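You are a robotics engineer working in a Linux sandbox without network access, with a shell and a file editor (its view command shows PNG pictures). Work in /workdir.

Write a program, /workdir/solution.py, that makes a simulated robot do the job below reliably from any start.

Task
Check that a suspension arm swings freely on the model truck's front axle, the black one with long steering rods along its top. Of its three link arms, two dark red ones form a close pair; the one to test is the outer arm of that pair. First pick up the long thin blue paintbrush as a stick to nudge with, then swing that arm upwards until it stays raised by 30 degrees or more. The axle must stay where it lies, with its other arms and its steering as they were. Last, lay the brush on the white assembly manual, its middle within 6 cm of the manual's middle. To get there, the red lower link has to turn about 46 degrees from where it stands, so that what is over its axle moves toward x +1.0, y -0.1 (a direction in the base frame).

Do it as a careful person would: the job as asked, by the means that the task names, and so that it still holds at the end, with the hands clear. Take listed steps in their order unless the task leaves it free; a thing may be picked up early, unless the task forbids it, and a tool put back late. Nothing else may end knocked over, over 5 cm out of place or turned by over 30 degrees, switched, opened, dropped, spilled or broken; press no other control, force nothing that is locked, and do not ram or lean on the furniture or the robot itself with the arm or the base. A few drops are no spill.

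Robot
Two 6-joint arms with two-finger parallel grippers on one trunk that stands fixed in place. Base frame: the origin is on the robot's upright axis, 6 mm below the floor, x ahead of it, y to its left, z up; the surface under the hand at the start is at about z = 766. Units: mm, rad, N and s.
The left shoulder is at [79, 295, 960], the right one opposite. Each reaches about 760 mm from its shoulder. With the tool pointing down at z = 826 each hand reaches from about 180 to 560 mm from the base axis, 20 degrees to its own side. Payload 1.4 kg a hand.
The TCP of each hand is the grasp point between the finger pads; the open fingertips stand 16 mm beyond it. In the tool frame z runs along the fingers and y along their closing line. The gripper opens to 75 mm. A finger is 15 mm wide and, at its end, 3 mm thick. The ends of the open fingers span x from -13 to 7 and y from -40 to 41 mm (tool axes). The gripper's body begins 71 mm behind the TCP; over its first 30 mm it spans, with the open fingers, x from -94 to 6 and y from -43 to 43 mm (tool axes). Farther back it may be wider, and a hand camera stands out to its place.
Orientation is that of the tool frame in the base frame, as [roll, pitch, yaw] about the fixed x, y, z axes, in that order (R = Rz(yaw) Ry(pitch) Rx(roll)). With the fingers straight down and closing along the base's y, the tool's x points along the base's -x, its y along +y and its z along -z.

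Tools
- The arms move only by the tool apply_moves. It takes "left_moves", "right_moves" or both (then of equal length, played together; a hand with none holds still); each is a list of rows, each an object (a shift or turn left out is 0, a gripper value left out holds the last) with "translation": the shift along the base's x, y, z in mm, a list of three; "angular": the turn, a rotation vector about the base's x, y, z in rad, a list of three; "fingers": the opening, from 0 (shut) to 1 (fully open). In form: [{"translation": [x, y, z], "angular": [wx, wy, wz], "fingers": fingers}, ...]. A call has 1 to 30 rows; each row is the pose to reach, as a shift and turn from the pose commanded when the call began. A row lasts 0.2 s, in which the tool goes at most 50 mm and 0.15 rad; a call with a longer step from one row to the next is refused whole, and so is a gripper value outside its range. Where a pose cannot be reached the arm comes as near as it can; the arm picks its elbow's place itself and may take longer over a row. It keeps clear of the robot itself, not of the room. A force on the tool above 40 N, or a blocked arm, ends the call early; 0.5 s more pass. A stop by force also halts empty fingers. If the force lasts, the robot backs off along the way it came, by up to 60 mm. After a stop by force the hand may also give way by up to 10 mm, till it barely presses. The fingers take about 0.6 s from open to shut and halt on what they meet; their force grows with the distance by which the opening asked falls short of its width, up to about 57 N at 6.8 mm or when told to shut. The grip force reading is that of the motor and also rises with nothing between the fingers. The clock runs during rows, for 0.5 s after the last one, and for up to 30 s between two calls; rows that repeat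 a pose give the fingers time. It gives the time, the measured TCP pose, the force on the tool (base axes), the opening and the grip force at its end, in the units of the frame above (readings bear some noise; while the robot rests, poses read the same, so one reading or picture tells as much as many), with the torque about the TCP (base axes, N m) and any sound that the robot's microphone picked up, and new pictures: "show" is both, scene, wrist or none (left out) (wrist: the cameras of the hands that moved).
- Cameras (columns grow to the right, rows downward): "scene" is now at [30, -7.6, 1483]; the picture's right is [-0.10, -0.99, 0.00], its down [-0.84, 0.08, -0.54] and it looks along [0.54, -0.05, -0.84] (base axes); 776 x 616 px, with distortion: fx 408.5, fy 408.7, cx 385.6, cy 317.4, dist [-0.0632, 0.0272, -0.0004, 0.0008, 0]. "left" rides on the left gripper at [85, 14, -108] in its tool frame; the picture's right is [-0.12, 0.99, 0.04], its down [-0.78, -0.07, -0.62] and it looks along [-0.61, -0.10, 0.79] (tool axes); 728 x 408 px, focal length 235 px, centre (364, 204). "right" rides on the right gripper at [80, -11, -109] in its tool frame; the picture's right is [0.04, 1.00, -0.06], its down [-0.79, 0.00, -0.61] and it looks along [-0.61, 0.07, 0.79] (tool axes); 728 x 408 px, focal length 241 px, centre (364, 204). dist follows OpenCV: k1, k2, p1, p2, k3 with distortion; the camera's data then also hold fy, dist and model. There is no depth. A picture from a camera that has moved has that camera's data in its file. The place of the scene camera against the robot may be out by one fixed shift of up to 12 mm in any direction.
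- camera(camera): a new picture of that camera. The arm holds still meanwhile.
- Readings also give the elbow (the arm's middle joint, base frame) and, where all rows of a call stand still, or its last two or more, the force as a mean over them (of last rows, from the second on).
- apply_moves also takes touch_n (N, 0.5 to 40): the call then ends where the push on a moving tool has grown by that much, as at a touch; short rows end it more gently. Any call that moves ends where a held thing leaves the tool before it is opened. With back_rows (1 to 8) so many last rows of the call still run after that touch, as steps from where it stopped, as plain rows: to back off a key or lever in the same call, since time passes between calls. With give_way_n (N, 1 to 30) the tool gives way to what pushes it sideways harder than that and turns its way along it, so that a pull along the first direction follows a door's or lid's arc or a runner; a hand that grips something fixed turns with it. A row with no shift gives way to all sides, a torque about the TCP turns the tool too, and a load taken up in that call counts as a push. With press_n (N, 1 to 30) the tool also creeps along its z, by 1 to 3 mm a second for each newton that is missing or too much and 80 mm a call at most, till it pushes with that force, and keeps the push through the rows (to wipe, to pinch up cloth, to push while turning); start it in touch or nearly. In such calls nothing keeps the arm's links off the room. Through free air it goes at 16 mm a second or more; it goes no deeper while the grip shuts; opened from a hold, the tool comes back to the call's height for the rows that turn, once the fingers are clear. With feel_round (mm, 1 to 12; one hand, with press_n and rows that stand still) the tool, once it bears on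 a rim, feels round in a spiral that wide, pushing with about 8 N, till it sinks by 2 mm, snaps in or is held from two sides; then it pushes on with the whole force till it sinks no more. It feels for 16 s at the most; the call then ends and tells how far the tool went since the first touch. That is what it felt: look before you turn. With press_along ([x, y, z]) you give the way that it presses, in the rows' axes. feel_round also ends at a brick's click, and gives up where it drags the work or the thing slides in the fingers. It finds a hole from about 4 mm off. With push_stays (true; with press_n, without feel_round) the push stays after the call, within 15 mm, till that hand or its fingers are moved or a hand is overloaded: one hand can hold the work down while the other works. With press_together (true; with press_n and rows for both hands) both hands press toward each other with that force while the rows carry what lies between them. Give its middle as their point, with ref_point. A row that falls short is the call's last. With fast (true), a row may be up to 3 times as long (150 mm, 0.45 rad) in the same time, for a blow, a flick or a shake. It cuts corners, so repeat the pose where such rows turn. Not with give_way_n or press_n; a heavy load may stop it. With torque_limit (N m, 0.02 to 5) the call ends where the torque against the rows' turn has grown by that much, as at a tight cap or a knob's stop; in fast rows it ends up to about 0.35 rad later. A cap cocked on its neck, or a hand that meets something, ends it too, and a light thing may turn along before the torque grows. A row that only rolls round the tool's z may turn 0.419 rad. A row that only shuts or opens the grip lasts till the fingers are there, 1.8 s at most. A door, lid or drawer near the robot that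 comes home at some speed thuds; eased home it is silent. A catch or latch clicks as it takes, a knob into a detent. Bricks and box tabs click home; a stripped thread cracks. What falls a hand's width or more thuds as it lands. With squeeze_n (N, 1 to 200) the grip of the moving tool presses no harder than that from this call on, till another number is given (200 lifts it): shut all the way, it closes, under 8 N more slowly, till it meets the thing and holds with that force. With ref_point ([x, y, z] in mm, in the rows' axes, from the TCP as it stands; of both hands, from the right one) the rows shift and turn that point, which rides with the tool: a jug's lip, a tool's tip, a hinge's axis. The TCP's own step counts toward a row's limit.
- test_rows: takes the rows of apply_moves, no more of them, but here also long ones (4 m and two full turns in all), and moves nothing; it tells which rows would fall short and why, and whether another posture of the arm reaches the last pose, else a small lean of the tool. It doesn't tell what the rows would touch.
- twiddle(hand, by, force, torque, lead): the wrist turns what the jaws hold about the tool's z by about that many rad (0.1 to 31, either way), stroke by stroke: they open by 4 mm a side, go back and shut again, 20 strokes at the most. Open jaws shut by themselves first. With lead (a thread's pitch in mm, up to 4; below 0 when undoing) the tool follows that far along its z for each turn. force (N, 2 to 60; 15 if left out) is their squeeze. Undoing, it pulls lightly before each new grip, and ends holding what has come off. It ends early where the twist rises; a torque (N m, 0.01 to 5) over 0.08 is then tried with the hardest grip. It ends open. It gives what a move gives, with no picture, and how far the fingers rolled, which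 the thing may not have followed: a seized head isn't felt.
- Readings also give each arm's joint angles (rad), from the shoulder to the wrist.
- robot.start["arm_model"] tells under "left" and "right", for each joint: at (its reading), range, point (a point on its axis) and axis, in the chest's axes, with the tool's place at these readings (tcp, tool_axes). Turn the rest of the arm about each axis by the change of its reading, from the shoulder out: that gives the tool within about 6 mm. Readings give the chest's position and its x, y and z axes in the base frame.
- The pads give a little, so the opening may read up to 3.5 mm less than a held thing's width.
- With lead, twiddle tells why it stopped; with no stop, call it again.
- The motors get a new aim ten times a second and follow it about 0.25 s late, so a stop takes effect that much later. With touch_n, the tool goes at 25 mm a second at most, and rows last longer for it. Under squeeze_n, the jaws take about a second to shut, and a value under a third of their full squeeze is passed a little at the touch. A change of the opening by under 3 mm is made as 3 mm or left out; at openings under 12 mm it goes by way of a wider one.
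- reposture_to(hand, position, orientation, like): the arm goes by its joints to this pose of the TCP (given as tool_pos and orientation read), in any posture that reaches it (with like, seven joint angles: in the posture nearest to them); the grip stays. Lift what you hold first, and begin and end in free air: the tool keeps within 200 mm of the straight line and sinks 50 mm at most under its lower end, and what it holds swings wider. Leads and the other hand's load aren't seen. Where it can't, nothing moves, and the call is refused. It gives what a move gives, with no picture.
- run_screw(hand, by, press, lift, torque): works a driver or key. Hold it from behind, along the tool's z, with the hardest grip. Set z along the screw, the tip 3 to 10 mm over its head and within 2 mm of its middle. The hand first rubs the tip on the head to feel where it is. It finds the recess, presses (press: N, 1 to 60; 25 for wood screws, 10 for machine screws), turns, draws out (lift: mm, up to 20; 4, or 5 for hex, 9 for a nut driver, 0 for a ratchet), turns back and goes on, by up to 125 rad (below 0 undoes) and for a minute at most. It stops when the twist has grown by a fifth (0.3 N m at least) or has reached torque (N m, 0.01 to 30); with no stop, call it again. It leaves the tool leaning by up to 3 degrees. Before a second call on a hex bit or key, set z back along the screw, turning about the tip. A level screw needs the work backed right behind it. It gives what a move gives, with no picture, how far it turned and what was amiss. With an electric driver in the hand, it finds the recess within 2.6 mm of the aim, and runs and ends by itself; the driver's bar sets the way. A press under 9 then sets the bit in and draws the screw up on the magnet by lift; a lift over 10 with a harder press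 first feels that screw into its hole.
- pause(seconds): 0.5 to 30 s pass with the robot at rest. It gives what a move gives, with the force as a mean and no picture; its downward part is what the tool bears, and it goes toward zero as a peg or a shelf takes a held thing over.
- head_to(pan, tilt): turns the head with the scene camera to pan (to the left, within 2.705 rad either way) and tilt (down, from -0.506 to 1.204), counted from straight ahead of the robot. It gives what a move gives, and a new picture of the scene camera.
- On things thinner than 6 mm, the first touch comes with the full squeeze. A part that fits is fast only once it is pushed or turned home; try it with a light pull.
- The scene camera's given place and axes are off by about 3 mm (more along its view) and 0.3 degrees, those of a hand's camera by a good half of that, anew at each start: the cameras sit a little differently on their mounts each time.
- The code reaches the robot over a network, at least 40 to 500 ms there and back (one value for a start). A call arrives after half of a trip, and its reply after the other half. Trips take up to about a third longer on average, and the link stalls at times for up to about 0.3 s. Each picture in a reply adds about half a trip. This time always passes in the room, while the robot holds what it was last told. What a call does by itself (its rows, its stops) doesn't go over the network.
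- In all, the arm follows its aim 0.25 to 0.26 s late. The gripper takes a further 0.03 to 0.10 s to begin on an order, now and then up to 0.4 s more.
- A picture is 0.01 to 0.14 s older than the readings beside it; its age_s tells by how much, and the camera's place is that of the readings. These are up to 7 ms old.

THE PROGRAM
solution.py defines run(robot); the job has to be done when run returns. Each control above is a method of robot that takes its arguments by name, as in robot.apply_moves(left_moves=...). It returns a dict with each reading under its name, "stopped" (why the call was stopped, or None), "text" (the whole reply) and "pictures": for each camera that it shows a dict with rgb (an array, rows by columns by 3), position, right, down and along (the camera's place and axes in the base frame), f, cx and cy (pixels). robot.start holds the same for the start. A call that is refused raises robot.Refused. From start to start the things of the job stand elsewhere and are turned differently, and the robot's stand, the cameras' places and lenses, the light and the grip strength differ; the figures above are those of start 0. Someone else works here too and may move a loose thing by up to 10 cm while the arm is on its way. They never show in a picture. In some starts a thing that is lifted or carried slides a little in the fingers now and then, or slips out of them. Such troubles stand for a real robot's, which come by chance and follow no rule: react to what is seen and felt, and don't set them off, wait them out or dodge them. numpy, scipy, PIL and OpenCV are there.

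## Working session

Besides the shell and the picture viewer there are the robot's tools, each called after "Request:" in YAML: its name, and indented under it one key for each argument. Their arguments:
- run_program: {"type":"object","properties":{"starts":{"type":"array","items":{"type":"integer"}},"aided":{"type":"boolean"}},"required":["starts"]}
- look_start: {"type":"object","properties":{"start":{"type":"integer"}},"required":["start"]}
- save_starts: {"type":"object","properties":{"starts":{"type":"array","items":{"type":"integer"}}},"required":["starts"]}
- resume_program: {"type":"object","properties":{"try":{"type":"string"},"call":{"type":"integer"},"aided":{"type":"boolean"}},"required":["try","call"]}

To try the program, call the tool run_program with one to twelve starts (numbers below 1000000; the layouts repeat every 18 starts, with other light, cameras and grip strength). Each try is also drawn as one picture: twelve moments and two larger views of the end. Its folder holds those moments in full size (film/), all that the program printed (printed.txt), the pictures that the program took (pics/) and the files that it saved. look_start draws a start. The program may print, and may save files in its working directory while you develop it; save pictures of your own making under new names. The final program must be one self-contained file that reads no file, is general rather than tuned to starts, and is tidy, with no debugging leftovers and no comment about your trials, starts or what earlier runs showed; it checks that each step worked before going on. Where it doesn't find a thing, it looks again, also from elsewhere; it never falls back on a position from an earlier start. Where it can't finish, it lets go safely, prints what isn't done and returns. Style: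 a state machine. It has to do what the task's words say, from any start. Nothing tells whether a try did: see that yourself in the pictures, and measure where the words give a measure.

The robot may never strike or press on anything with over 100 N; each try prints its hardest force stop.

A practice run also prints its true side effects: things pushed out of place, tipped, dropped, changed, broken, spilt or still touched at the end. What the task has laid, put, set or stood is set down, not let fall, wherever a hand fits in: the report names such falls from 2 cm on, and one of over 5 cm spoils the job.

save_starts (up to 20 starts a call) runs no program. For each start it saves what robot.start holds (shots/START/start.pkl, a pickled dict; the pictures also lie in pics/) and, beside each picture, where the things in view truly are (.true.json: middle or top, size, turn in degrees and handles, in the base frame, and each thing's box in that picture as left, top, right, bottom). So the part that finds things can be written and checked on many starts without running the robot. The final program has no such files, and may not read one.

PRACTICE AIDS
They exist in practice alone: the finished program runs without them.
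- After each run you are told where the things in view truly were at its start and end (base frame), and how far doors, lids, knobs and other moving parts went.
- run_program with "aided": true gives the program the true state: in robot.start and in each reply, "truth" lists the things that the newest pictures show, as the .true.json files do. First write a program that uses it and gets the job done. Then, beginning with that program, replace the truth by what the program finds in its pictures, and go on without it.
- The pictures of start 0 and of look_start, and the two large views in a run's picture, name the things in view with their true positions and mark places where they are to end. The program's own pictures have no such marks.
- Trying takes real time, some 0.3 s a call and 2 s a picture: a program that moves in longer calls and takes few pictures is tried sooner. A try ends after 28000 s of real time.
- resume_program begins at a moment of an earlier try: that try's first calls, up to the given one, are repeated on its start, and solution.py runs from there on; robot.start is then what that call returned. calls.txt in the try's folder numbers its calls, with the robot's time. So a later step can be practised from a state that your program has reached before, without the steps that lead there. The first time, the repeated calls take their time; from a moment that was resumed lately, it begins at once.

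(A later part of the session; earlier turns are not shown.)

Request:
run_program:
  starts: [1000,1001,1002,1003,1004,1005,1006,1007,1008]

```text
start 1000: the program ran to its end; ended at 208 s after 114 calls; force stops 0; side effects: none; picture: runs/023_start1000/film.png
truly, at the start (base frame, mm): grease brush middle [349.0, 65.0, 774.0], turned 140.0 degrees; red lower link middle [460.0, 298.0, 778.0], turned to -0.8 degrees (shut 0.0, open 53.0); assembly manual middle [558.0, -195.0, 772.0], turned 98.0 degrees; red upper link middle [466.0, 273.0, 787.0], turned to -0.6 degrees (shut 0.0, open 55.0); front lower link middle [472.0, 237.0, 784.0], turned to -0.7 degrees (shut 0.0, open 45.0); drag link middle [538.0, 244.0, 819.0], turned to 0.4 degrees (shut 0.0, open -70.0); tie rod middle [539.0, 263.0, 814.0], turned to -0.0 degrees (shut 0.0, open 33.0); right steering knuckle middle [523.0, 349.0, 790.0], turned to 0.0 degrees (shut 0.0, open 32.0); front axle middle [527.0, 263.0, 787.0], turned 96.0 degrees; right front stub shaft middle [520.0, 365.0, 787.0], turned to 0.0 degrees (shut 0.0, open 360.0); left steering knuckle middle [541.0, 178.0, 790.0], turned to 0.0 degrees (shut 0.0, open 32.0); tool case middle [492.0, 458.0, 779.0], turned -50.0 degrees; tool case lid middle [493.0, 455.0, 775.0], turned to 0.2 degrees (shut 0.0, open 100.0); bit handle middle [473.0, 487.0, 786.0], turned 130.0 degrees; upper case spine middle [448.0, 509.0, 777.0], turned to 0.2 degrees (shut 0.0, open 100.0); hex bit middle [529.0, 453.0, 783.0], turned 130.0 degrees
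truly, at the end (base frame, mm): grease brush middle [551.0, -201.0, 780.0], turned -55.0 degrees; red lower link middle [475.0, 300.0, 814.0], turned to 44.5 degrees (shut 0.0, open 53.0); assembly manual middle [558.0, -195.0, 772.0], turned 98.0 degrees; upper case spine middle [448.0, 509.0, 777.0], turned to 0.2 degrees (shut 0.0, open 100.0); bit handle middle [473.0, 487.0, 786.0], turned 130.0 degrees; steering wheel middle [488.0, -642.0, 916.0], turned to -0.0 degrees (shut 0.0, open 35.0); tool case middle [492.0, 458.0, 779.0], turned -50.0 degrees; tool case lid middle [493.0, 455.0, 775.0], turned to 0.2 degrees (shut 0.0, open 100.0); hex bit middle [508.0, 481.0, 783.0], turned 130.0 degrees; hex bit middle [515.0, 471.0, 783.0], turned 130.0 degrees; hex bit middle [523.0, 463.0, 783.0], turned 130.0 degrees; hex bit middle [529.0, 453.0, 783.0], turned 130.0 degrees; right front stub shaft middle [520.0, 365.0, 787.0], turned to 0.0 degrees (shut 0.0, open 360.0); hex bit middle [538.0, 445.0, 783.0], turned 130.0 degrees; right steering knuckle middle [523.0, 349.0, 790.0], turned to 0.1 degrees (shut 0.0, open 32.0); red upper link middle [466.0, 273.0, 787.0], turned to -0.9 degrees (shut 0.0, open 55.0)
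truly, parts that move: red lower link turns from 0 (shut) to 53 (open) degrees: -0.8 at the start, -0.8 to 44.5 on the way, 44.5 at the end; red upper link turns from 0 (shut) to 55 (open) degrees: -0.6 at the start, -0.9 to -0.6 on the way, -0.9 at the end; front lower link turns from 0 (shut) to 45 (open) degrees: -0.7 at the start, -0.9 to -0.7 on the way, -0.9 at the end; drag link turns from 0 (shut) to -70 (open) degrees: 0.4 at the start, 0.4 to 0.6 on the way, 0.6 at the end; tie rod turns from 0 (shut) to 33 (open) degrees: -0 at the start, -0.1 to -0 on the way, -0.1 at the end; right steering knuckle turns from 0 (shut) to 32 (open) degrees: 0 at the start, 0 to 0.1 on the way, 0.1 at the end; right front stub shaft turns from 0 (shut) to 360 (open) degrees: 0 at the start, 0 to 0 on the way, 0 at the end; left steering knuckle turns from 0 (shut) to 32 (open) degrees: 0 at the start, 0 to 0.1 on the way, 0.1 at the end
Done: the arm stays raised by 43 degrees, and the brush lies 14 mm from the manual's middle.

start 1001: the program ran to its end; ended at 162 s after 92 calls; force stops 0; side effects: none; picture: runs/023_start1001/film.png
truly, at the start (base frame, mm): grease brush middle [342.0, -108.0, 773.0], turned -123.0 degrees; red lower link middle [460.0, 284.0, 776.0], turned to -1.1 degrees (shut 0.0, open 53.0); assembly manual middle [581.0, -216.0, 771.0], turned 95.0 degrees; receiver switch middle [492.0, -524.0, 795.0], turned to -24.0 degrees (shut -24.0, open 24.0); receiver box middle [520.0, -516.0, 794.0], turned -119.0 degrees; front lower link middle [469.0, 222.0, 783.0], turned to -0.8 degrees (shut 0.0, open 45.0); red upper link middle [465.0, 259.0, 786.0], turned to -0.8 degrees (shut 0.0, open 55.0); servo plug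 middle [454.0, 162.0, 773.0], turned 24.0 degrees; servo lead middle [467.0, 107.0, 776.0]; drag link middle [534.0, 227.0, 817.0], turned to 0.3 degrees (shut 0.0, open -70.0); tie rod middle [538.0, 246.0, 813.0], turned to -1.7 degrees (shut 0.0, open 33.0); front axle middle [526.0, 246.0, 786.0], turned 94.0 degrees; left steering knuckle middle [537.0, 160.0, 789.0], turned to 1.7 degrees (shut 0.0, open 32.0); loop strap length middle [512.0, 62.0, 813.0], turned to -0.7 degrees (shut 0.0, open 75.0); radio switch middle [558.0, -666.0, 955.0], turned to -24.0 degrees (shut -24.0, open 24.0); loop strap length middle [517.0, 44.0, 826.0], turned to -0.1 degrees (shut 0.0, open 75.0)
truly, at the end (base frame, mm): grease brush middle [563.0, -232.0, 779.0], turned -68.0 degrees; red lower link middle [477.0, 285.0, 813.0], turned to 45.7 degrees (shut 0.0, open 53.0); assembly manual middle [581.0, -216.0, 771.0], turned 95.0 degrees; upper case spine middle [498.0, 563.0, 776.0], turned to 0.1 degrees (shut 0.0, open 100.0); bit handle middle [513.0, 532.0, 786.0], turned 108.0 degrees; bind button middle [516.0, -545.0, 787.0], slid to -0.0 (shut 0.0, open 2.0); tool case middle [519.0, 497.0, 778.0], turned -72.0 degrees; tool case lid middle [519.0, 494.0, 774.0], turned to 0.2 degrees (shut 0.0, open 100.0); receiver box middle [520.0, -516.0, 794.0], turned -119.0 degrees; hex bit middle [544.0, 512.0, 782.0], turned 108.0 degrees; hex bit middle [547.0, 501.0, 782.0], turned 108.0 degrees; right front stub shaft middle [523.0, 348.0, 785.0], turned to 0.0 degrees (shut 0.0, open 360.0); hex bit middle [551.0, 490.0, 782.0], turned 108.0 degrees; hex bit middle [553.0, 478.0, 782.0], turned 108.0 degrees; right steering knuckle middle [525.0, 332.0, 789.0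], turned to 1.8 degrees (shut 0.0, open 32.0); red upper link middle [465.0, 259.0, 786.0], turned to -1.1 degrees (shut 0.0, open 55.0)
truly, parts that move: red lower link turns from 0 (shut) to 53 (open) degrees: -1.1 at the start, -1.1 to 45.7 on the way, 45.7 at the end; receiver switch turns from -24 (shut) to 24 (open) degrees: -24 at the start, -24 to -24 on the way, -24 at the end; front lower link turns from 0 (shut) to 45 (open) degrees: -0.8 at the start, -1.1 to -0.8 on the way, -1.1 at the end; red upper link turns from 0 (shut) to 55 (open) degrees: -0.8 at the start, -1.1 to -0.8 on the way, -1.1 at the end; drag link turns from 0 (shut) to -70 (open) degrees: 0.3 at the start, 0.3 to 0.5 on the way, 0.5 at the end; tie rod turns from 0 (shut) to 33 (open) degrees: -1.7 at the start, -1.8 to -1.7 on the way, -1.8 at the end; left steering knuckle turns from 0 (shut) to 32 (open) degrees: 1.7 at the start, 1.7 to 1.8 on the way, 1.8 at the end; loop strap length turns from 0 (shut) to 75 (open) degrees: -0.7 at the start, -1.1 to -0.7 on the way, -1.1 at the end
Done: the arm stays raised by 45 degrees, and the brush lies 28 mm from the manual's middle.

start 1002: the program ran to its end; ended at 160 s after 90 calls; force stops 0; side effects: none; picture: runs/023_start1002/film.png
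truly, at the start (base frame, mm): grease brush middle [305.0, 2.0, 765.0], turned 176.0 degrees; red lower link middle [436.0, 312.0, 768.0], turned to -0.8 degrees (shut 0.0, open 53.0); assembly manual middle [460.0, -185.0, 763.0], turned -81.0 degrees; receiver box middle [535.0, -518.0, 786.0], turned -92.0 degrees; servo horn middle [606.0, -387.0, 803.0], turned to 25.0 degrees (shut 0.0, open 90.0); spare servo middle [596.0, -388.0, 780.0], turned -36.0 degrees; radio transmitter middle [476.0, -663.0, 868.0], turned -84.0 degrees; red upper link middle [441.0, 286.0, 778.0], turned to -0.6 degrees (shut 0.0, open 55.0); front lower link middle [443.0, 250.0, 775.0], turned to -0.6 degrees (shut 0.0, open 45.0); spare servo lead middle [626.0, -461.0, 762.0]; manual page middle [460.0, -185.0, 766.0], its own corners [[306.0, -101.0, 767.0], [340.0, -313.0, 766.0], [614.0, -269.0, 766.0], [581.0, -57.0, 767.0]], 100% lying open; throttle trigger middle [479.0, -688.0, 863.0], turned to -0.0 degrees (shut 0.0, open 22.0); teal pack's plug middle [625.0, -515.0, 764.0], turned -166.0 degrees; pack lead middle [610.0, -556.0, 764.0]; drag link middle [510.0, 251.0, 810.0], turned to 0.4 degrees (shut 0.0, open -70.0); tie rod middle [513.0, 270.0, 804.0], turned to -0.0 degrees (shut 0.0, open 33.0)
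truly, at the end (base frame, mm): grease brush middle [459.0, -188.0, 771.0], turned -174.0 degrees; red lower link middle [451.0, 312.0, 803.0], turned to 42.4 degrees (shut 0.0, open 53.0); assembly manual middle [460.0, -185.0, 763.0], turned -81.0 degrees; steering wheel middle [436.0, -694.0, 907.0], turned to -0.0 degrees (shut 0.0, open 35.0); hex bit middle [487.0, 476.0, 773.0], turned 38.0 degrees; hex bit middle [496.0, 484.0, 773.0], turned 38.0 degrees; radio transmitter middle [476.0, -663.0, 868.0], turned -84.0 degrees; hex bit middle [504.0, 492.0, 773.0], turned 38.0 degrees; red upper link middle [441.0, 286.0, 778.0], turned to -0.8 degrees (shut 0.0, open 55.0); right front stub shaft middle [502.0, 374.0, 777.0], turned to 0.0 degrees (shut 0.0, open 360.0); hex bit middle [514.0, 497.0, 773.0], turned 38.0 degrees; tool case middle [511.0, 528.0, 770.0], turned -142.0 degrees; right steering knuckle middle [504.0, 357.0, 781.0], turned to 0.1 degrees (shut 0.0, open 32.0); tool case lid middle [508.0, 527.0, 765.0], turned to 0.2 degrees (shut 0.0, open 100.0); hex bit middle [523.0, 505.0, 773.0], turned 38.0 degrees; hex bit middle [532.0, 511.0, 773.0], turned 38.0 degrees
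truly, parts that move: red lower link turns from 0 (shut) to 53 (open) degrees: -0.8 at the start, -0.8 to 42.4 on the way, 42.4 at the end; servo horn turns from 0 (shut) to 90 (open) degrees: 25 at the start, 25 to 25 on the way, 25 at the end; red upper link turns from 0 (shut) to 55 (open) degrees: -0.6 at the start, -0.8 to -0.6 on the way, -0.8 at the end; front lower link turns from 0 (shut) to 45 (open) degrees: -0.6 at the start, -0.8 to -0.6 on the way, -0.8 at the end; throttle trigger turns from 0 (shut) to 22 (open) degrees: -0 at the start, -0 to -0 on the way, -0 at the end; drag link turns from 0 (shut) to -70 (open) degrees: 0.4 at the start, 0.4 to 0.5 on the way, 0.5 at the end; tie rod turns from 0 (shut) to 33 (open) degrees: -0 at the start, -0.1 to -0 on the way, -0.1 at the end; tool case lid turns from 0 (shut) to 100 (open) degrees: 0.2 at the start, 0.2 to 0.2 on the way, 0.2 at the end
Done: the arm stays raised by 43 degrees, and the brush lies 3 mm from the manual's middle.

start 1003: the program ran to its end; ended at 161 s after 91 calls; force stops 0; side effects: none; picture: runs/023_start1003/film.png
truly, at the start (base frame, mm): grease brush middle [238.0, -38.0, 770.0], turned -163.0 degrees; red lower link middle [467.0, 249.0, 774.0], turned to -0.8 degrees (shut 0.0, open 53.0); assembly manual middle [456.0, -276.0, 768.0], turned 77.0 degrees; red upper link middle [470.0, 223.0, 783.0], turned to -0.6 degrees (shut 0.0, open 55.0); front lower link middle [470.0, 187.0, 780.0], turned to -0.6 degrees (shut 0.0, open 45.0); drag link middle [536.0, 183.0, 815.0], turned to 0.4 degrees (shut 0.0, open -70.0); link bracket middle [423.0, -47.0, 770.0], turned -107.0 degrees; tie rod middle [541.0, 202.0, 810.0],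 turned to -0.0 degrees (shut 0.0, open 33.0); front axle middle [529.0, 204.0, 783.0], turned 87.0 degrees; right steering knuckle middle [538.0, 289.0, 786.0], turned to 0.0 degrees (shut 0.0, open 32.0); right front stub shaft middle [538.0, 306.0, 782.0], turned to 0.0 degrees (shut 0.0, open 360.0); left steering knuckle middle [530.0, 117.0, 786.0], turned to 0.0 degrees (shut 0.0, open 32.0); loop strap length middle [523.0, -41.0, 822.0], turned to -0.0 degrees (shut 0.0, open 75.0); loop strap length middle [522.0, -36.0, 817.0], turned to -0.0 degrees (shut 0.0, open 75.0); loop strap length middle [520.0, -33.0, 808.0], turned to -0.1 degrees (shut 0.0, open 75.0); loop strap middle [523.0, -71.0, 811.0], turned to -0.0 degrees (shut 0.0, open 75.0)
truly, at the end (base frame, mm): grease brush middle [451.0, -281.0, 776.0], turned 161.0 degrees; red lower link middle [483.0, 247.0, 810.0], turned to 45.5 degrees (shut 0.0, open 53.0); assembly manual middle [456.0, -276.0, 768.0], turned 77.0 degrees; receiver box middle [462.0, -573.0, 791.0], turned -33.0 degrees; receiver switch middle [468.0, -601.0, 791.0], turned to -24.0 degrees (shut -24.0, open 24.0); upper case spine middle [513.0, 479.0, 772.0], turned to 0.2 degrees (shut 0.0, open 100.0); bit handle middle [534.0, 456.0, 781.0], turned 124.0 degrees; radio transmitter middle [477.0, -722.0, 873.0], turned -64.0 degrees; steering wheel middle [450.0, -765.0, 912.0], turned to -0.0 degrees (shut 0.0, open 35.0); manual page middle [456.0, -276.0, 771.0], its own corners [[566.0, -413.0, 772.0], [616.0, -204.0, 771.0], [345.0, -140.0, 771.0], [296.0, -349.0, 772.0]], 100% lying open; tool case middle [548.0, 427.0, 774.0], turned -56.0 degrees; tool case lid middle [549.0, 424.0, 770.0], turned to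 0.2 degrees (shut 0.0, open 100.0); hex bit middle [566.0, 446.0, 778.0], turned 124.0 degrees; hex bit middle [571.0, 436.0, 778.0], turned 124.0 degrees; right front stub shaft middle [536.0, 306.0, 782.0], turned to 0.0 degrees (shut 0.0, open 360.0); red upper link middle [470.0, 222.0, 783.0], turned to -0.8 degrees (shut 0.0, open 55.0)
truly, parts that move: red lower link turns from 0 (shut) to 53 (open) degrees: -0.8 at the start, -0.8 to 45.5 on the way, 45.5 at the end; red upper link turns from 0 (shut) to 55 (open) degrees: -0.6 at the start, -0.8 to -0.6 on the way, -0.8 at the end; front lower link turns from 0 (shut) to 45 (open) degrees: -0.6 at the start, -0.8 to -0.6 on the way, -0.8 at the end; drag link turns from 0 (shut) to -70 (open) degrees: 0.4 at the start, 0.4 to 0.6 on the way, 0.6 at the end; tie rod turns from 0 (shut) to 33 (open) degrees: -0 at the start, -0.1 to -0 on the way, -0.1 at the end; right steering knuckle turns from 0 (shut) to 32 (open) degrees: 0 at the start, 0 to 0.1 on the way, 0.1 at the end; right front stub shaft turns from 0 (shut) to 360 (open) degrees: 0 at the start, 0 to 0 on the way, 0 at the end; left steering knuckle turns from 0 (shut) to 32 (open) degrees: 0 at the start, 0 to 0.1 on the way, 0.1 at the end
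Done: the arm stays raised by 46 degrees, and the brush lies 8 mm from the manual's middle.

start 1004: the program ran to its end; ended at 134 s after 74 calls; force stops 0; side effects: none; picture: runs/023_start1004/film.png
truly, at the start (base frame, mm): grease brush middle [238.0, -77.0, 762.0], turned -99.0 degrees; red lower link middle [498.0, 266.0, 765.0], turned to -0.8 degrees (shut 0.0, open 53.0); assembly manual middle [473.0, -259.0, 760.0], turned -89.0 degrees; red upper link middle [500.0, 240.0, 775.0], turned to -0.6 degrees (shut 0.0, open 55.0); front lower link middle [499.0, 204.0, 772.0], turned to -0.6 degrees (shut 0.0, open 45.0); drag link middle [565.0, 197.0, 807.0], turned to 0.4 degrees (shut 0.0, open -70.0); tie rod middle [570.0, 216.0, 801.0], turned to -0.0 degrees (shut 0.0, open 33.0); front axle middle [558.0, 218.0, 775.0], turned 85.0 degrees; tool case middle [510.0, 397.0, 767.0], turned -50.0 degrees; tool case lid middle [511.0, 394.0, 762.0], turned to 0.2 degrees (shut 0.0, open 100.0); bit handle middle [492.0, 426.0, 774.0], turned 130.0 degrees; upper case spine middle [467.0, 447.0, 765.0], turned to 0.2 degrees (shut 0.0, open 100.0); right steering knuckle middle [571.0, 303.0, 778.0], turned to 0.0 degrees (shut 0.0, open 32.0); left steering knuckle middle [556.0, 132.0, 778.0], turned to 0.0 degrees (shut 0.0, open 32.0); servo lead middle [511.0, 66.0, 762.0]; hex bit middle [526.0, 419.0, 770.0], turned 130.0 degrees
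truly, at the end (base frame, mm): grease brush middle [474.0, -278.0, 768.0], turned -177.0 degrees; red lower link middle [512.0, 262.0, 801.0], turned to 43.6 degrees (shut 0.0, open 53.0); assembly manual middle [473.0, -259.0, 760.0], turned -89.0 degrees; steering wheel middle [410.0, -690.0, 904.0], turned to -0.0 degrees (shut 0.0, open 35.0); receiver box middle [410.0, -582.0, 783.0], turned -83.0 degrees; upper case spine middle [467.0, 447.0, 765.0], turned to 0.2 degrees (shut 0.0, open 100.0); bind button middle [424.0, -608.0, 776.0], slid to -0.0 (shut 0.0, open 2.0); bit handle middle [492.0, 426.0, 774.0], turned 130.0 degrees; tool case middle [510.0, 397.0, 767.0], turned -50.0 degrees; tool case lid middle [511.0, 394.0, 762.0], turned to 0.2 degrees (shut 0.0, open 100.0); throttle trigger middle [422.0, -732.0, 860.0], turned to -0.0 degrees (shut 0.0, open 22.0); hex bit middle [526.0, 419.0, 770.0], turned 130.0 degrees; hex bit middle [533.0, 410.0, 770.0], turned 130.0 degrees; radio transmitter middle [446.0, -726.0, 865.0], turned -166.0 degrees; servo horn middle [560.0, -475.0, 800.0], turned to 25.0 degrees (shut 0.0, open 90.0); hex bit middle [541.0, 402.0, 770.0], turned 130.0 degrees
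truly, parts that move: red lower link turns from 0 (shut) to 53 (open) degrees: -0.8 at the start, -2.8 to 43.6 on the way, 43.6 at the end; red upper link turns from 0 (shut) to 55 (open) degrees: -0.6 at the start, -1 to -0.6 on the way, -1 at the end; front lower link turns from 0 (shut) to 45 (open) degrees: -0.6 at the start, -1 to -0.6 on the way, -1 at the end; drag link turns from 0 (shut) to -70 (open) degrees: 0.4 at the start, 0.4 to 0.7 on the way, 0.7 at the end; tie rod turns from 0 (shut) to 33 (open) degrees: -0 at the start, -0.1 to -0 on the way, -0.1 at the end; tool case lid turns from 0 (shut) to 100 (open) degrees: 0.2 at the start, 0.2 to 0.2 on the way, 0.2 at the end; upper case spine turns from 0 (shut) to 100 (open) degrees: 0.2 at the start, 0.2 to 0.2 on the way, 0.2 at the end; right steering knuckle turns from 0 (shut) to 32 (open) degrees: 0 at the start, 0 to 0.1 on the way, 0.1 at the end
Done: the arm stays raised by 44 degrees, and the brush lies 18 mm from the manual's middle.

start 1005: the program ran to its end; ended at 172 s after 99 calls; force stops 0; side effects: none; picture: runs/023_start1005/film.png
truly, at the start (base frame, mm): grease brush middle [276.0, 24.0, 758.0], turned 82.0 degrees; red lower link middle [446.0, 295.0, 761.0], turned to -0.8 degrees (shut 0.0, open 53.0); assembly manual middle [481.0, -218.0, 756.0], turned -82.0 degrees; red upper link middle [451.0, 270.0, 771.0], turned to -0.6 degrees (shut 0.0, open 55.0); front lower link middle [454.0, 234.0, 768.0], turned to -0.6 degrees (shut 0.0, open 45.0); drag link middle [521.0, 236.0, 802.0], turned to 0.4 degrees (shut 0.0, open -70.0); tie rod middle [523.0, 255.0, 797.0], turned to -0.0 degrees (shut 0.0, open 33.0); front axle middle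 [511.0, 256.0, 771.0], turned 92.0 degrees; link bracket middle [438.0, -1.0, 758.0], turned -91.0 degrees; right steering knuckle middle [513.0, 342.0, 774.0], turned to 0.0 degrees (shut 0.0, open 32.0); left steering knuckle middle [520.0, 170.0, 774.0], turned to 0.0 degrees (shut 0.0, open 32.0); servo plug middle [511.0, 157.0, 757.0], turned 114.0 degrees; servo lead middle [492.0, 103.0, 758.0]; loop strap length middle [537.0, 41.0, 810.0], turned to -0.0 degrees (shut 0.0, open 75.0); loop strap length middle [534.0, 47.0, 805.0], turned to -0.0 degrees (shut 0.0, open 75.0); loop strap length middle [532.0, 49.0, 796.0], turned to -0.1 degrees (shut 0.0, open 75.0)
truly, at the end (base frame, mm): grease brush middle [496.0, -213.0, 763.0], turned -173.0 degrees; red lower link middle [461.0, 295.0, 796.0], turned to 42.6 degrees (shut 0.0, open 53.0); assembly manual middle [481.0, -218.0, 756.0], turned -82.0 degrees; hex bit middle [518.0, 453.0, 766.0], turned 48.0 degrees; steering wheel middle [492.0, -711.0, 900.0], turned to -0.0 degrees (shut 0.0, open 35.0); receiver box middle [522.0, -480.0, 779.0], turned -62.0 degrees; hex bit middle [525.0, 462.0, 766.0], turned 48.0 degrees; hex bit middle [532.0, 471.0, 766.0], turned 48.0 degrees; tool case middle [532.0, 510.0, 763.0], turned -132.0 degrees; right front stub shaft middle [511.0, 358.0, 770.0], turned to 0.0 degrees (shut 0.0, open 360.0); tool case lid middle [529.0, 508.0, 758.0], turned to 0.2 degrees (shut 0.0, open 100.0); right steering knuckle middle [512.0, 342.0, 774.0], turned to 0.1 degrees (shut 0.0, open 32.0); red upper link middle [451.0, 270.0, 771.0], turned to -0.9 degrees (shut 0.0, open 55.0); hex bit middle [541.0, 479.0, 766.0], turned 48.0 degrees; hex bit middle [548.0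, 488.0, 766.0], turned 48.0 degrees; hex bit middle [557.0, 496.0, 766.0], turned 48.0 degrees
truly, parts that move: red lower link turns from 0 (shut) to 53 (open) degrees: -0.8 at the start, -0.8 to 42.6 on the way, 42.6 at the end; red upper link turns from 0 (shut) to 55 (open) degrees: -0.6 at the start, -0.9 to -0.6 on the way, -0.9 at the end; front lower link turns from 0 (shut) to 45 (open) degrees: -0.6 at the start, -0.9 to -0.6 on the way, -0.9 at the end; drag link turns from 0 (shut) to -70 (open) degrees: 0.4 at the start, 0.4 to 0.6 on the way, 0.6 at the end; tie rod turns from 0 (shut) to 33 (open) degrees: -0 at the start, -0.1 to -0 on the way, -0.1 at the end; right steering knuckle turns from 0 (shut) to 32 (open) degrees: 0 at the start, 0 to 0.1 on the way, 0.1 at the end; left steering knuckle turns from 0 (shut) to 32 (open) degrees: 0 at the start, 0 to 0.1 on the way, 0.1 at the end; loop strap length turns from 0 (shut) to 75 (open) degrees: -0 at the start, -0 to -0 on the way, -0 at the end
Done: the arm stays raised by 43 degrees, and the brush lies 16 mm from the manual's middle.

start 1006: the program ran to its end; ended at 134 s after 79 calls; force stops 0; side effects: none; picture: runs/023_start1006/film.png
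truly, at the start (base frame, mm): grease brush middle [243.0, 57.0, 771.0], turned -49.0 degrees; red lower link middle [463.0, 239.0, 775.0], turned to -0.8 degrees (shut 0.0, open 53.0); assembly manual middle [467.0, -267.0, 769.0], turned 88.0 degrees; red upper link middle [466.0, 214.0, 784.0], turned to -0.6 degrees (shut 0.0, open 55.0); loop strap middle [463.0, 4.0, 813.0], turned to -0.0 degrees (shut 0.0, open 75.0); hook strap middle [490.0, -31.0, 845.0], turned to -0.0 degrees (shut 0.0, open 75.0); front lower link middle [466.0, 178.0, 781.0], turned to -0.6 degrees (shut 0.0, open 45.0); loop strap length middle [472.0, 11.0, 820.0], turned to -0.0 degrees (shut 0.0, open 75.0); loop strap length middle [480.0, 17.0, 824.0], turned to -0.0 degrees (shut 0.0, open 75.0); hook strap length middle [489.0, -24.0, 830.0], turned to -0.0 degrees (shut 0.0, open 75.0); loop strap length middle [485.0, 23.0, 823.0], turned to -0.0 degrees (shut 0.0, open 75.0); hook strap length middle [488.0, -17.0, 813.0], turned to -0.0 degrees (shut 0.0, open 75.0); drag link middle [532.0, 174.0, 816.0], turned to 0.4 degrees (shut 0.0, open -70.0); loop strap length middle [489.0, 28.0, 818.0], turned to -0.0 degrees (shut 0.0, open 75.0); tie rod middle [537.0, 193.0, 811.0], turned to -0.0 degrees (shut 0.0, open 33.0); hook strap length middle [487.0, -12.0, 799.0], turned to -0.0 degrees (shut 0.0, open 75.0)
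truly, at the end (base frame, mm): grease brush middle [473.0, -274.0, 777.0], turned 177.0 degrees; red lower link middle [477.0, 238.0, 810.0], turned to 42.7 degrees (shut 0.0, open 53.0); assembly manual middle [467.0, -267.0, 769.0], turned 88.0 degrees; steering wheel middle [414.0, -717.0, 913.0], turned to -0.0 degrees (shut 0.0, open 35.0); receiver box middle [453.0, -572.0, 793.0], turned -107.0 degrees; bind button middle [456.0, -601.0, 785.0], slid to -0.0 (shut 0.0, open 2.0); upper case spine middle [519.0, 499.0, 775.0], turned to 0.2 degrees (shut 0.0, open 100.0); radio transmitter middle [464.0, -706.0, 874.0], turned -109.0 degrees; bit handle middle [535.0, 468.0, 784.0], turned 108.0 degrees; tool case middle [541.0, 432.0, 777.0], turned -72.0 degrees; tool case lid middle [541.0, 429.0, 772.0], turned to 0.2 degrees (shut 0.0, open 100.0); servo horn middle [567.0, -445.0, 809.0], turned to 25.0 degrees (shut 0.0, open 90.0); spare servo middle [557.0, -445.0, 786.0], turned -37.0 degrees; hex bit middle [566.0, 448.0, 780.0], turned 108.0 degrees; manual page middle [467.0, -267.0, 772.0], its own corners [[603.0, -379.0, 773.0], [609.0, -164.0, 772.0], [331.0, -156.0, 772.0], [325.0, -371.0, 773.0]], 100% lying open; hex bit middle [568.0, 436.0, 780.0], turned 108.0 degrees
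truly, parts that move: red lower link turns from 0 (shut) to 53 (open) degrees: -0.8 at the start, -0.8 to 42.7 on the way, 42.7 at the end; red upper link turns from 0 (shut) to 55 (open) degrees: -0.6 at the start, -0.9 to -0.6 on the way, -0.9 at the end; loop strap turns from 0 (shut) to 75 (open) degrees: -0 at the start, -0 to -0 on the way, -0 at the end; hook strap turns from 0 (shut) to 75 (open) degrees: -0 at the start, -0 to -0 on the way, -0 at the end; front lower link turns from 0 (shut) to 45 (open) degrees: -0.6 at the start, -0.9 to -0.6 on the way, -0.9 at the end; loop strap length turns from 0 (shut) to 75 (open) degrees: -0 at the start, -0 to -0 on the way, -0 at the end; loop strap length turns from 0 (shut) to 75 (open) degrees: -0 at the start, -0 to -0 on the way, -0 at the end; hook strap length turns from 0 (shut) to 75 (open) degrees: -0 at the start, -0 to -0 on the way, -0 at the end
Done: the arm stays raised by 43 degrees, and the brush lies 12 mm from the manual's middle.

start 1007: the program ran to its end; ended at 136 s after 76 calls; force stops 0; side effects: none; picture: runs/023_start1007/film.png
truly, at the start (base frame, mm): grease brush middle [329.0, -52.0, 766.0], turned -103.0 degrees; red lower link middle [489.0, 257.0, 770.0], turned to -0.8 degrees (shut 0.0, open 53.0); assembly manual middle [519.0, -239.0, 764.0], turned 2.0 degrees; red upper link middle [493.0, 231.0, 779.0], turned to -0.6 degrees (shut 0.0, open 55.0); front lower link middle [493.0, 195.0, 776.0], turned to -0.6 degrees (shut 0.0, open 45.0); drag link middle [560.0, 193.0, 811.0], turned to 0.4 degrees (shut 0.0, open -70.0); tie rod middle [564.0, 211.0, 806.0], turned to -0.0 degrees (shut 0.0, open 33.0); front axle middle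 [552.0, 213.0, 779.0], turned 89.0 degrees; right steering knuckle middle [559.0, 299.0, 782.0], turned to 0.0 degrees (shut 0.0, open 32.0); hex bit middle [469.0, 432.0, 774.0], turned 31.0 degrees; hex bit middle [478.0, 438.0, 774.0], turned 31.0 degrees; left steering knuckle middle [555.0, 127.0, 782.0], turned to 0.0 degrees (shut 0.0, open 32.0); hex bit middle [486.0, 445.0, 774.0], turned 31.0 degrees; link bracket middle [528.0, -62.0, 767.0], turned -51.0 degrees; loop strap length middle [561.0, 3.0, 813.0], turned to -0.0 degrees (shut 0.0, open 75.0); loop strap length middle [558.0, 6.0, 804.0], turned to -0.1 degrees (shut 0.0, open 75.0)
truly, at the end (base frame, mm): grease brush middle [515.0, -242.0, 772.0], turned -87.0 degrees; red lower link middle [504.0, 256.0, 805.0], turned to 43.0 degrees (shut 0.0, open 53.0); assembly manual middle [519.0, -239.0, 764.0], turned 2.0 degrees; hex bit middle [469.0, 432.0, 774.0], turned 31.0 degrees; steering wheel middle [419.0, -713.0, 908.0], turned to -0.0 degrees (shut 0.0, open 35.0); hex bit middle [478.0, 438.0, 774.0], turned 31.0 degrees; hex bit middle [486.0, 445.0, 774.0], turned 31.0 degrees; hex bit middle [497.0, 449.0, 774.0], turned 31.0 degrees; tool case middle [497.0, 479.0, 770.0], turned -149.0 degrees; tool case lid middle [494.0, 478.0, 766.0], turned to 0.2 degrees (shut 0.0, open 100.0); hex bit middle [506.0, 455.0, 774.0], turned 31.0 degrees; receiver box middle [491.0, -557.0, 787.0], turned -37.0 degrees; hex bit middle [515.0, 460.0, 774.0], turned 31.0 degrees; bit handle middle [527.0, 491.0, 777.0], turned 31.0 degrees; radio transmitter middle [470.0, -716.0, 869.0], turned -126.0 degrees; servo horn middle [583.0, -425.0, 804.0], turned to 25.0 degrees (shut 0.0, open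 90.0)
truly, parts that move: red lower link turns from 0 (shut) to 53 (open) degrees: -0.8 at the start, -0.8 to 43 on the way, 43 at the end; red upper link turns from 0 (shut) to 55 (open) degrees: -0.6 at the start, -0.9 to -0.6 on the way, -0.9 at the end; front lower link turns from 0 (shut) to 45 (open) degrees: -0.6 at the start, -0.9 to -0.6 on the way, -0.9 at the end; drag link turns from 0 (shut) to -70 (open) degrees: 0.4 at the start, 0.4 to 0.6 on the way, 0.6 at the end; tie rod turns from 0 (shut) to 33 (open) degrees: -0 at the start, -0.1 to -0 on the way, -0.1 at the end; right steering knuckle turns from 0 (shut) to 32 (open) degrees: 0 at the start, 0 to 0.1 on the way, 0.1 at the end; left steering knuckle turns from 0 (shut) to 32 (open) degrees: 0 at the start, 0 to 0.1 on the way, 0.1 at the end; loop strap length turns from 0 (shut) to 75 (open) degrees: -0 at the start, -0 to -0 on the way, -0 at the end
Done: the arm stays raised by 44 degrees, and the brush lies 10 mm from the manual's middle.

start 1008: the program ran to its end; ended at 253 s after 137 calls; force stops 0; side effects: none; picture: runs/023_start1008/film.png
truly, at the start (base frame, mm): grease brush middle [238.0, -121.0, 771.0], turned -77.0 degrees; red lower link middle [504.0, 266.0, 774.0], turned to -0.8 degrees (shut 0.0, open 53.0); assembly manual middle [487.0, -194.0, 769.0], turned -97.0 degrees; front lower link middle [503.0, 204.0, 781.0], turned to -0.6 degrees (shut 0.0, open 45.0); red upper link middle [505.0, 241.0, 784.0], turned to -0.6 degrees (shut 0.0, open 55.0); link bracket middle [495.0, -40.0, 771.0], turned 5.0 degrees; manual page middle [487.0, -194.0, 772.0], its own corners [[362.0, -71.0, 773.0], [336.0, -284.0, 772.0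], [612.0, -318.0, 772.0], [638.0, -104.0, 773.0]], 100% lying open; drag link middle [569.0, 197.0, 815.0], turned to 0.4 degrees (shut 0.0, open -70.0); tie rod middle [574.0, 215.0, 810.0], turned to -0.0 degrees (shut 0.0, open 33.0); front axle middle [562.0, 218.0, 784.0], turned 84.0 degrees; loop strap length middle [559.0, -6.0, 823.0], turned to -0.0 degrees (shut 0.0, open 75.0); loop strap length middle [557.0, 2.0, 823.0], turned to -0.0 degrees (shut 0.0, open 75.0); loop strap length middle [555.0, 8.0, 818.0], turned to -0.0 degrees (shut 0.0, open 75.0); left steering knuckle middle [559.0, 132.0, 787.0], turned to 0.0 degrees (shut 0.0, open 32.0); loop strap length middle [553.0, 11.0, 809.0], turned to -0.1 degrees (shut 0.0, open 75.0); left front stub shaft middle [556.0, 116.0, 783.0], turned to 0.0 degrees (shut 0.0, open 360.0)
truly, at the end (base frame, mm): grease brush middle [504.0, -200.0, 777.0], turned 175.0 degrees; red lower link middle [519.0, 264.0, 810.0], turned to 43.9 degrees (shut 0.0, open 53.0); assembly manual middle [487.0, -194.0, 769.0], turned -97.0 degrees; radio switch middle [390.0, -689.0, 952.0], turned to -24.0 degrees (shut -24.0, open 24.0); radio transmitter middle [409.0, -702.0, 874.0], turned -66.0 degrees; receiver box middle [464.0, -559.0, 792.0], turned -69.0 degrees; steering wheel middle [381.0, -744.0, 913.0], turned to -0.0 degrees (shut 0.0, open 35.0); servo horn middle [563.0, -476.0, 809.0], turned to 25.0 degrees (shut 0.0, open 90.0); spare servo middle [554.0, -476.0, 785.0], turned -36.0 degrees; red upper link middle [505.0, 240.0, 784.0], turned to -0.9 degrees (shut 0.0, open 55.0); right front stub shaft middle [576.0, 320.0, 783.0], turned to 0.0 degrees (shut 0.0, open 360.0); right steering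 knuckle middle [575.0, 303.0, 787.0], turned to 0.1 degrees (shut 0.0, open 32.0); pack lead middle [566.0, -616.0, 770.0]; tool case middle [608.0, 431.0, 776.0], turned -99.0 degrees; tool case lid middle [606.0, 428.0, 772.0], turned to 0.2 degrees (shut 0.0, open 100.0); teal pack's plug middle [586.0, -577.0, 770.0], turned -173.0 degrees
truly, parts that move: red lower link turns from 0 (shut) to 53 (open) degrees: -0.8 at the start, -0.8 to 43.9 on the way, 43.9 at the end; front lower link turns from 0 (shut) to 45 (open) degrees: -0.6 at the start, -0.9 to -0.6 on the way, -0.9 at the end; red upper link turns from 0 (shut) to 55 (open) degrees: -0.6 at the start, -0.9 to -0.6 on the way, -0.9 at the end; drag link turns from 0 (shut) to -70 (open) degrees: 0.4 at the start, 0.4 to 0.6 on the way, 0.6 at the end; tie rod turns from 0 (shut) to 33 (open) degrees: -0 at the start, -0.1 to -0 on the way, -0.1 at the end; loop strap length turns from 0 (shut) to 75 (open) degrees: -0 at the start, -0 to -0 on the way, -0 at the end; loop strap length turns from 0 (shut) to 75 (open) degrees: -0 at the start, -0 to -0 on the way, -0 at the end; loop strap length turns from 0 (shut) to 75 (open) degrees: -0 at the start, -0 to -0 on the way, -0 at the end
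pick_up: the left arm was stopped: stopped in row 5 (left hand): the held thing left the tool; the commanded pose is now the measured one
pick_up: the left arm was stopped: stopped in row 5 (left hand): the held thing left the tool; the commanded pose is now the measured one
Done: the arm stays raised by 44 degrees, and the brush lies 21 mm from the manual's middle.
```

```bash
cd /workdir && md5sum solution.py dev/final_v1.py && wc -l solution.py
```

```text
ef1972fd44cb5011c14c0f909af28f01  solution.py
ef1972fd44cb5011c14c0f909af28f01  dev/final_v1.py
1357 solution.py
```

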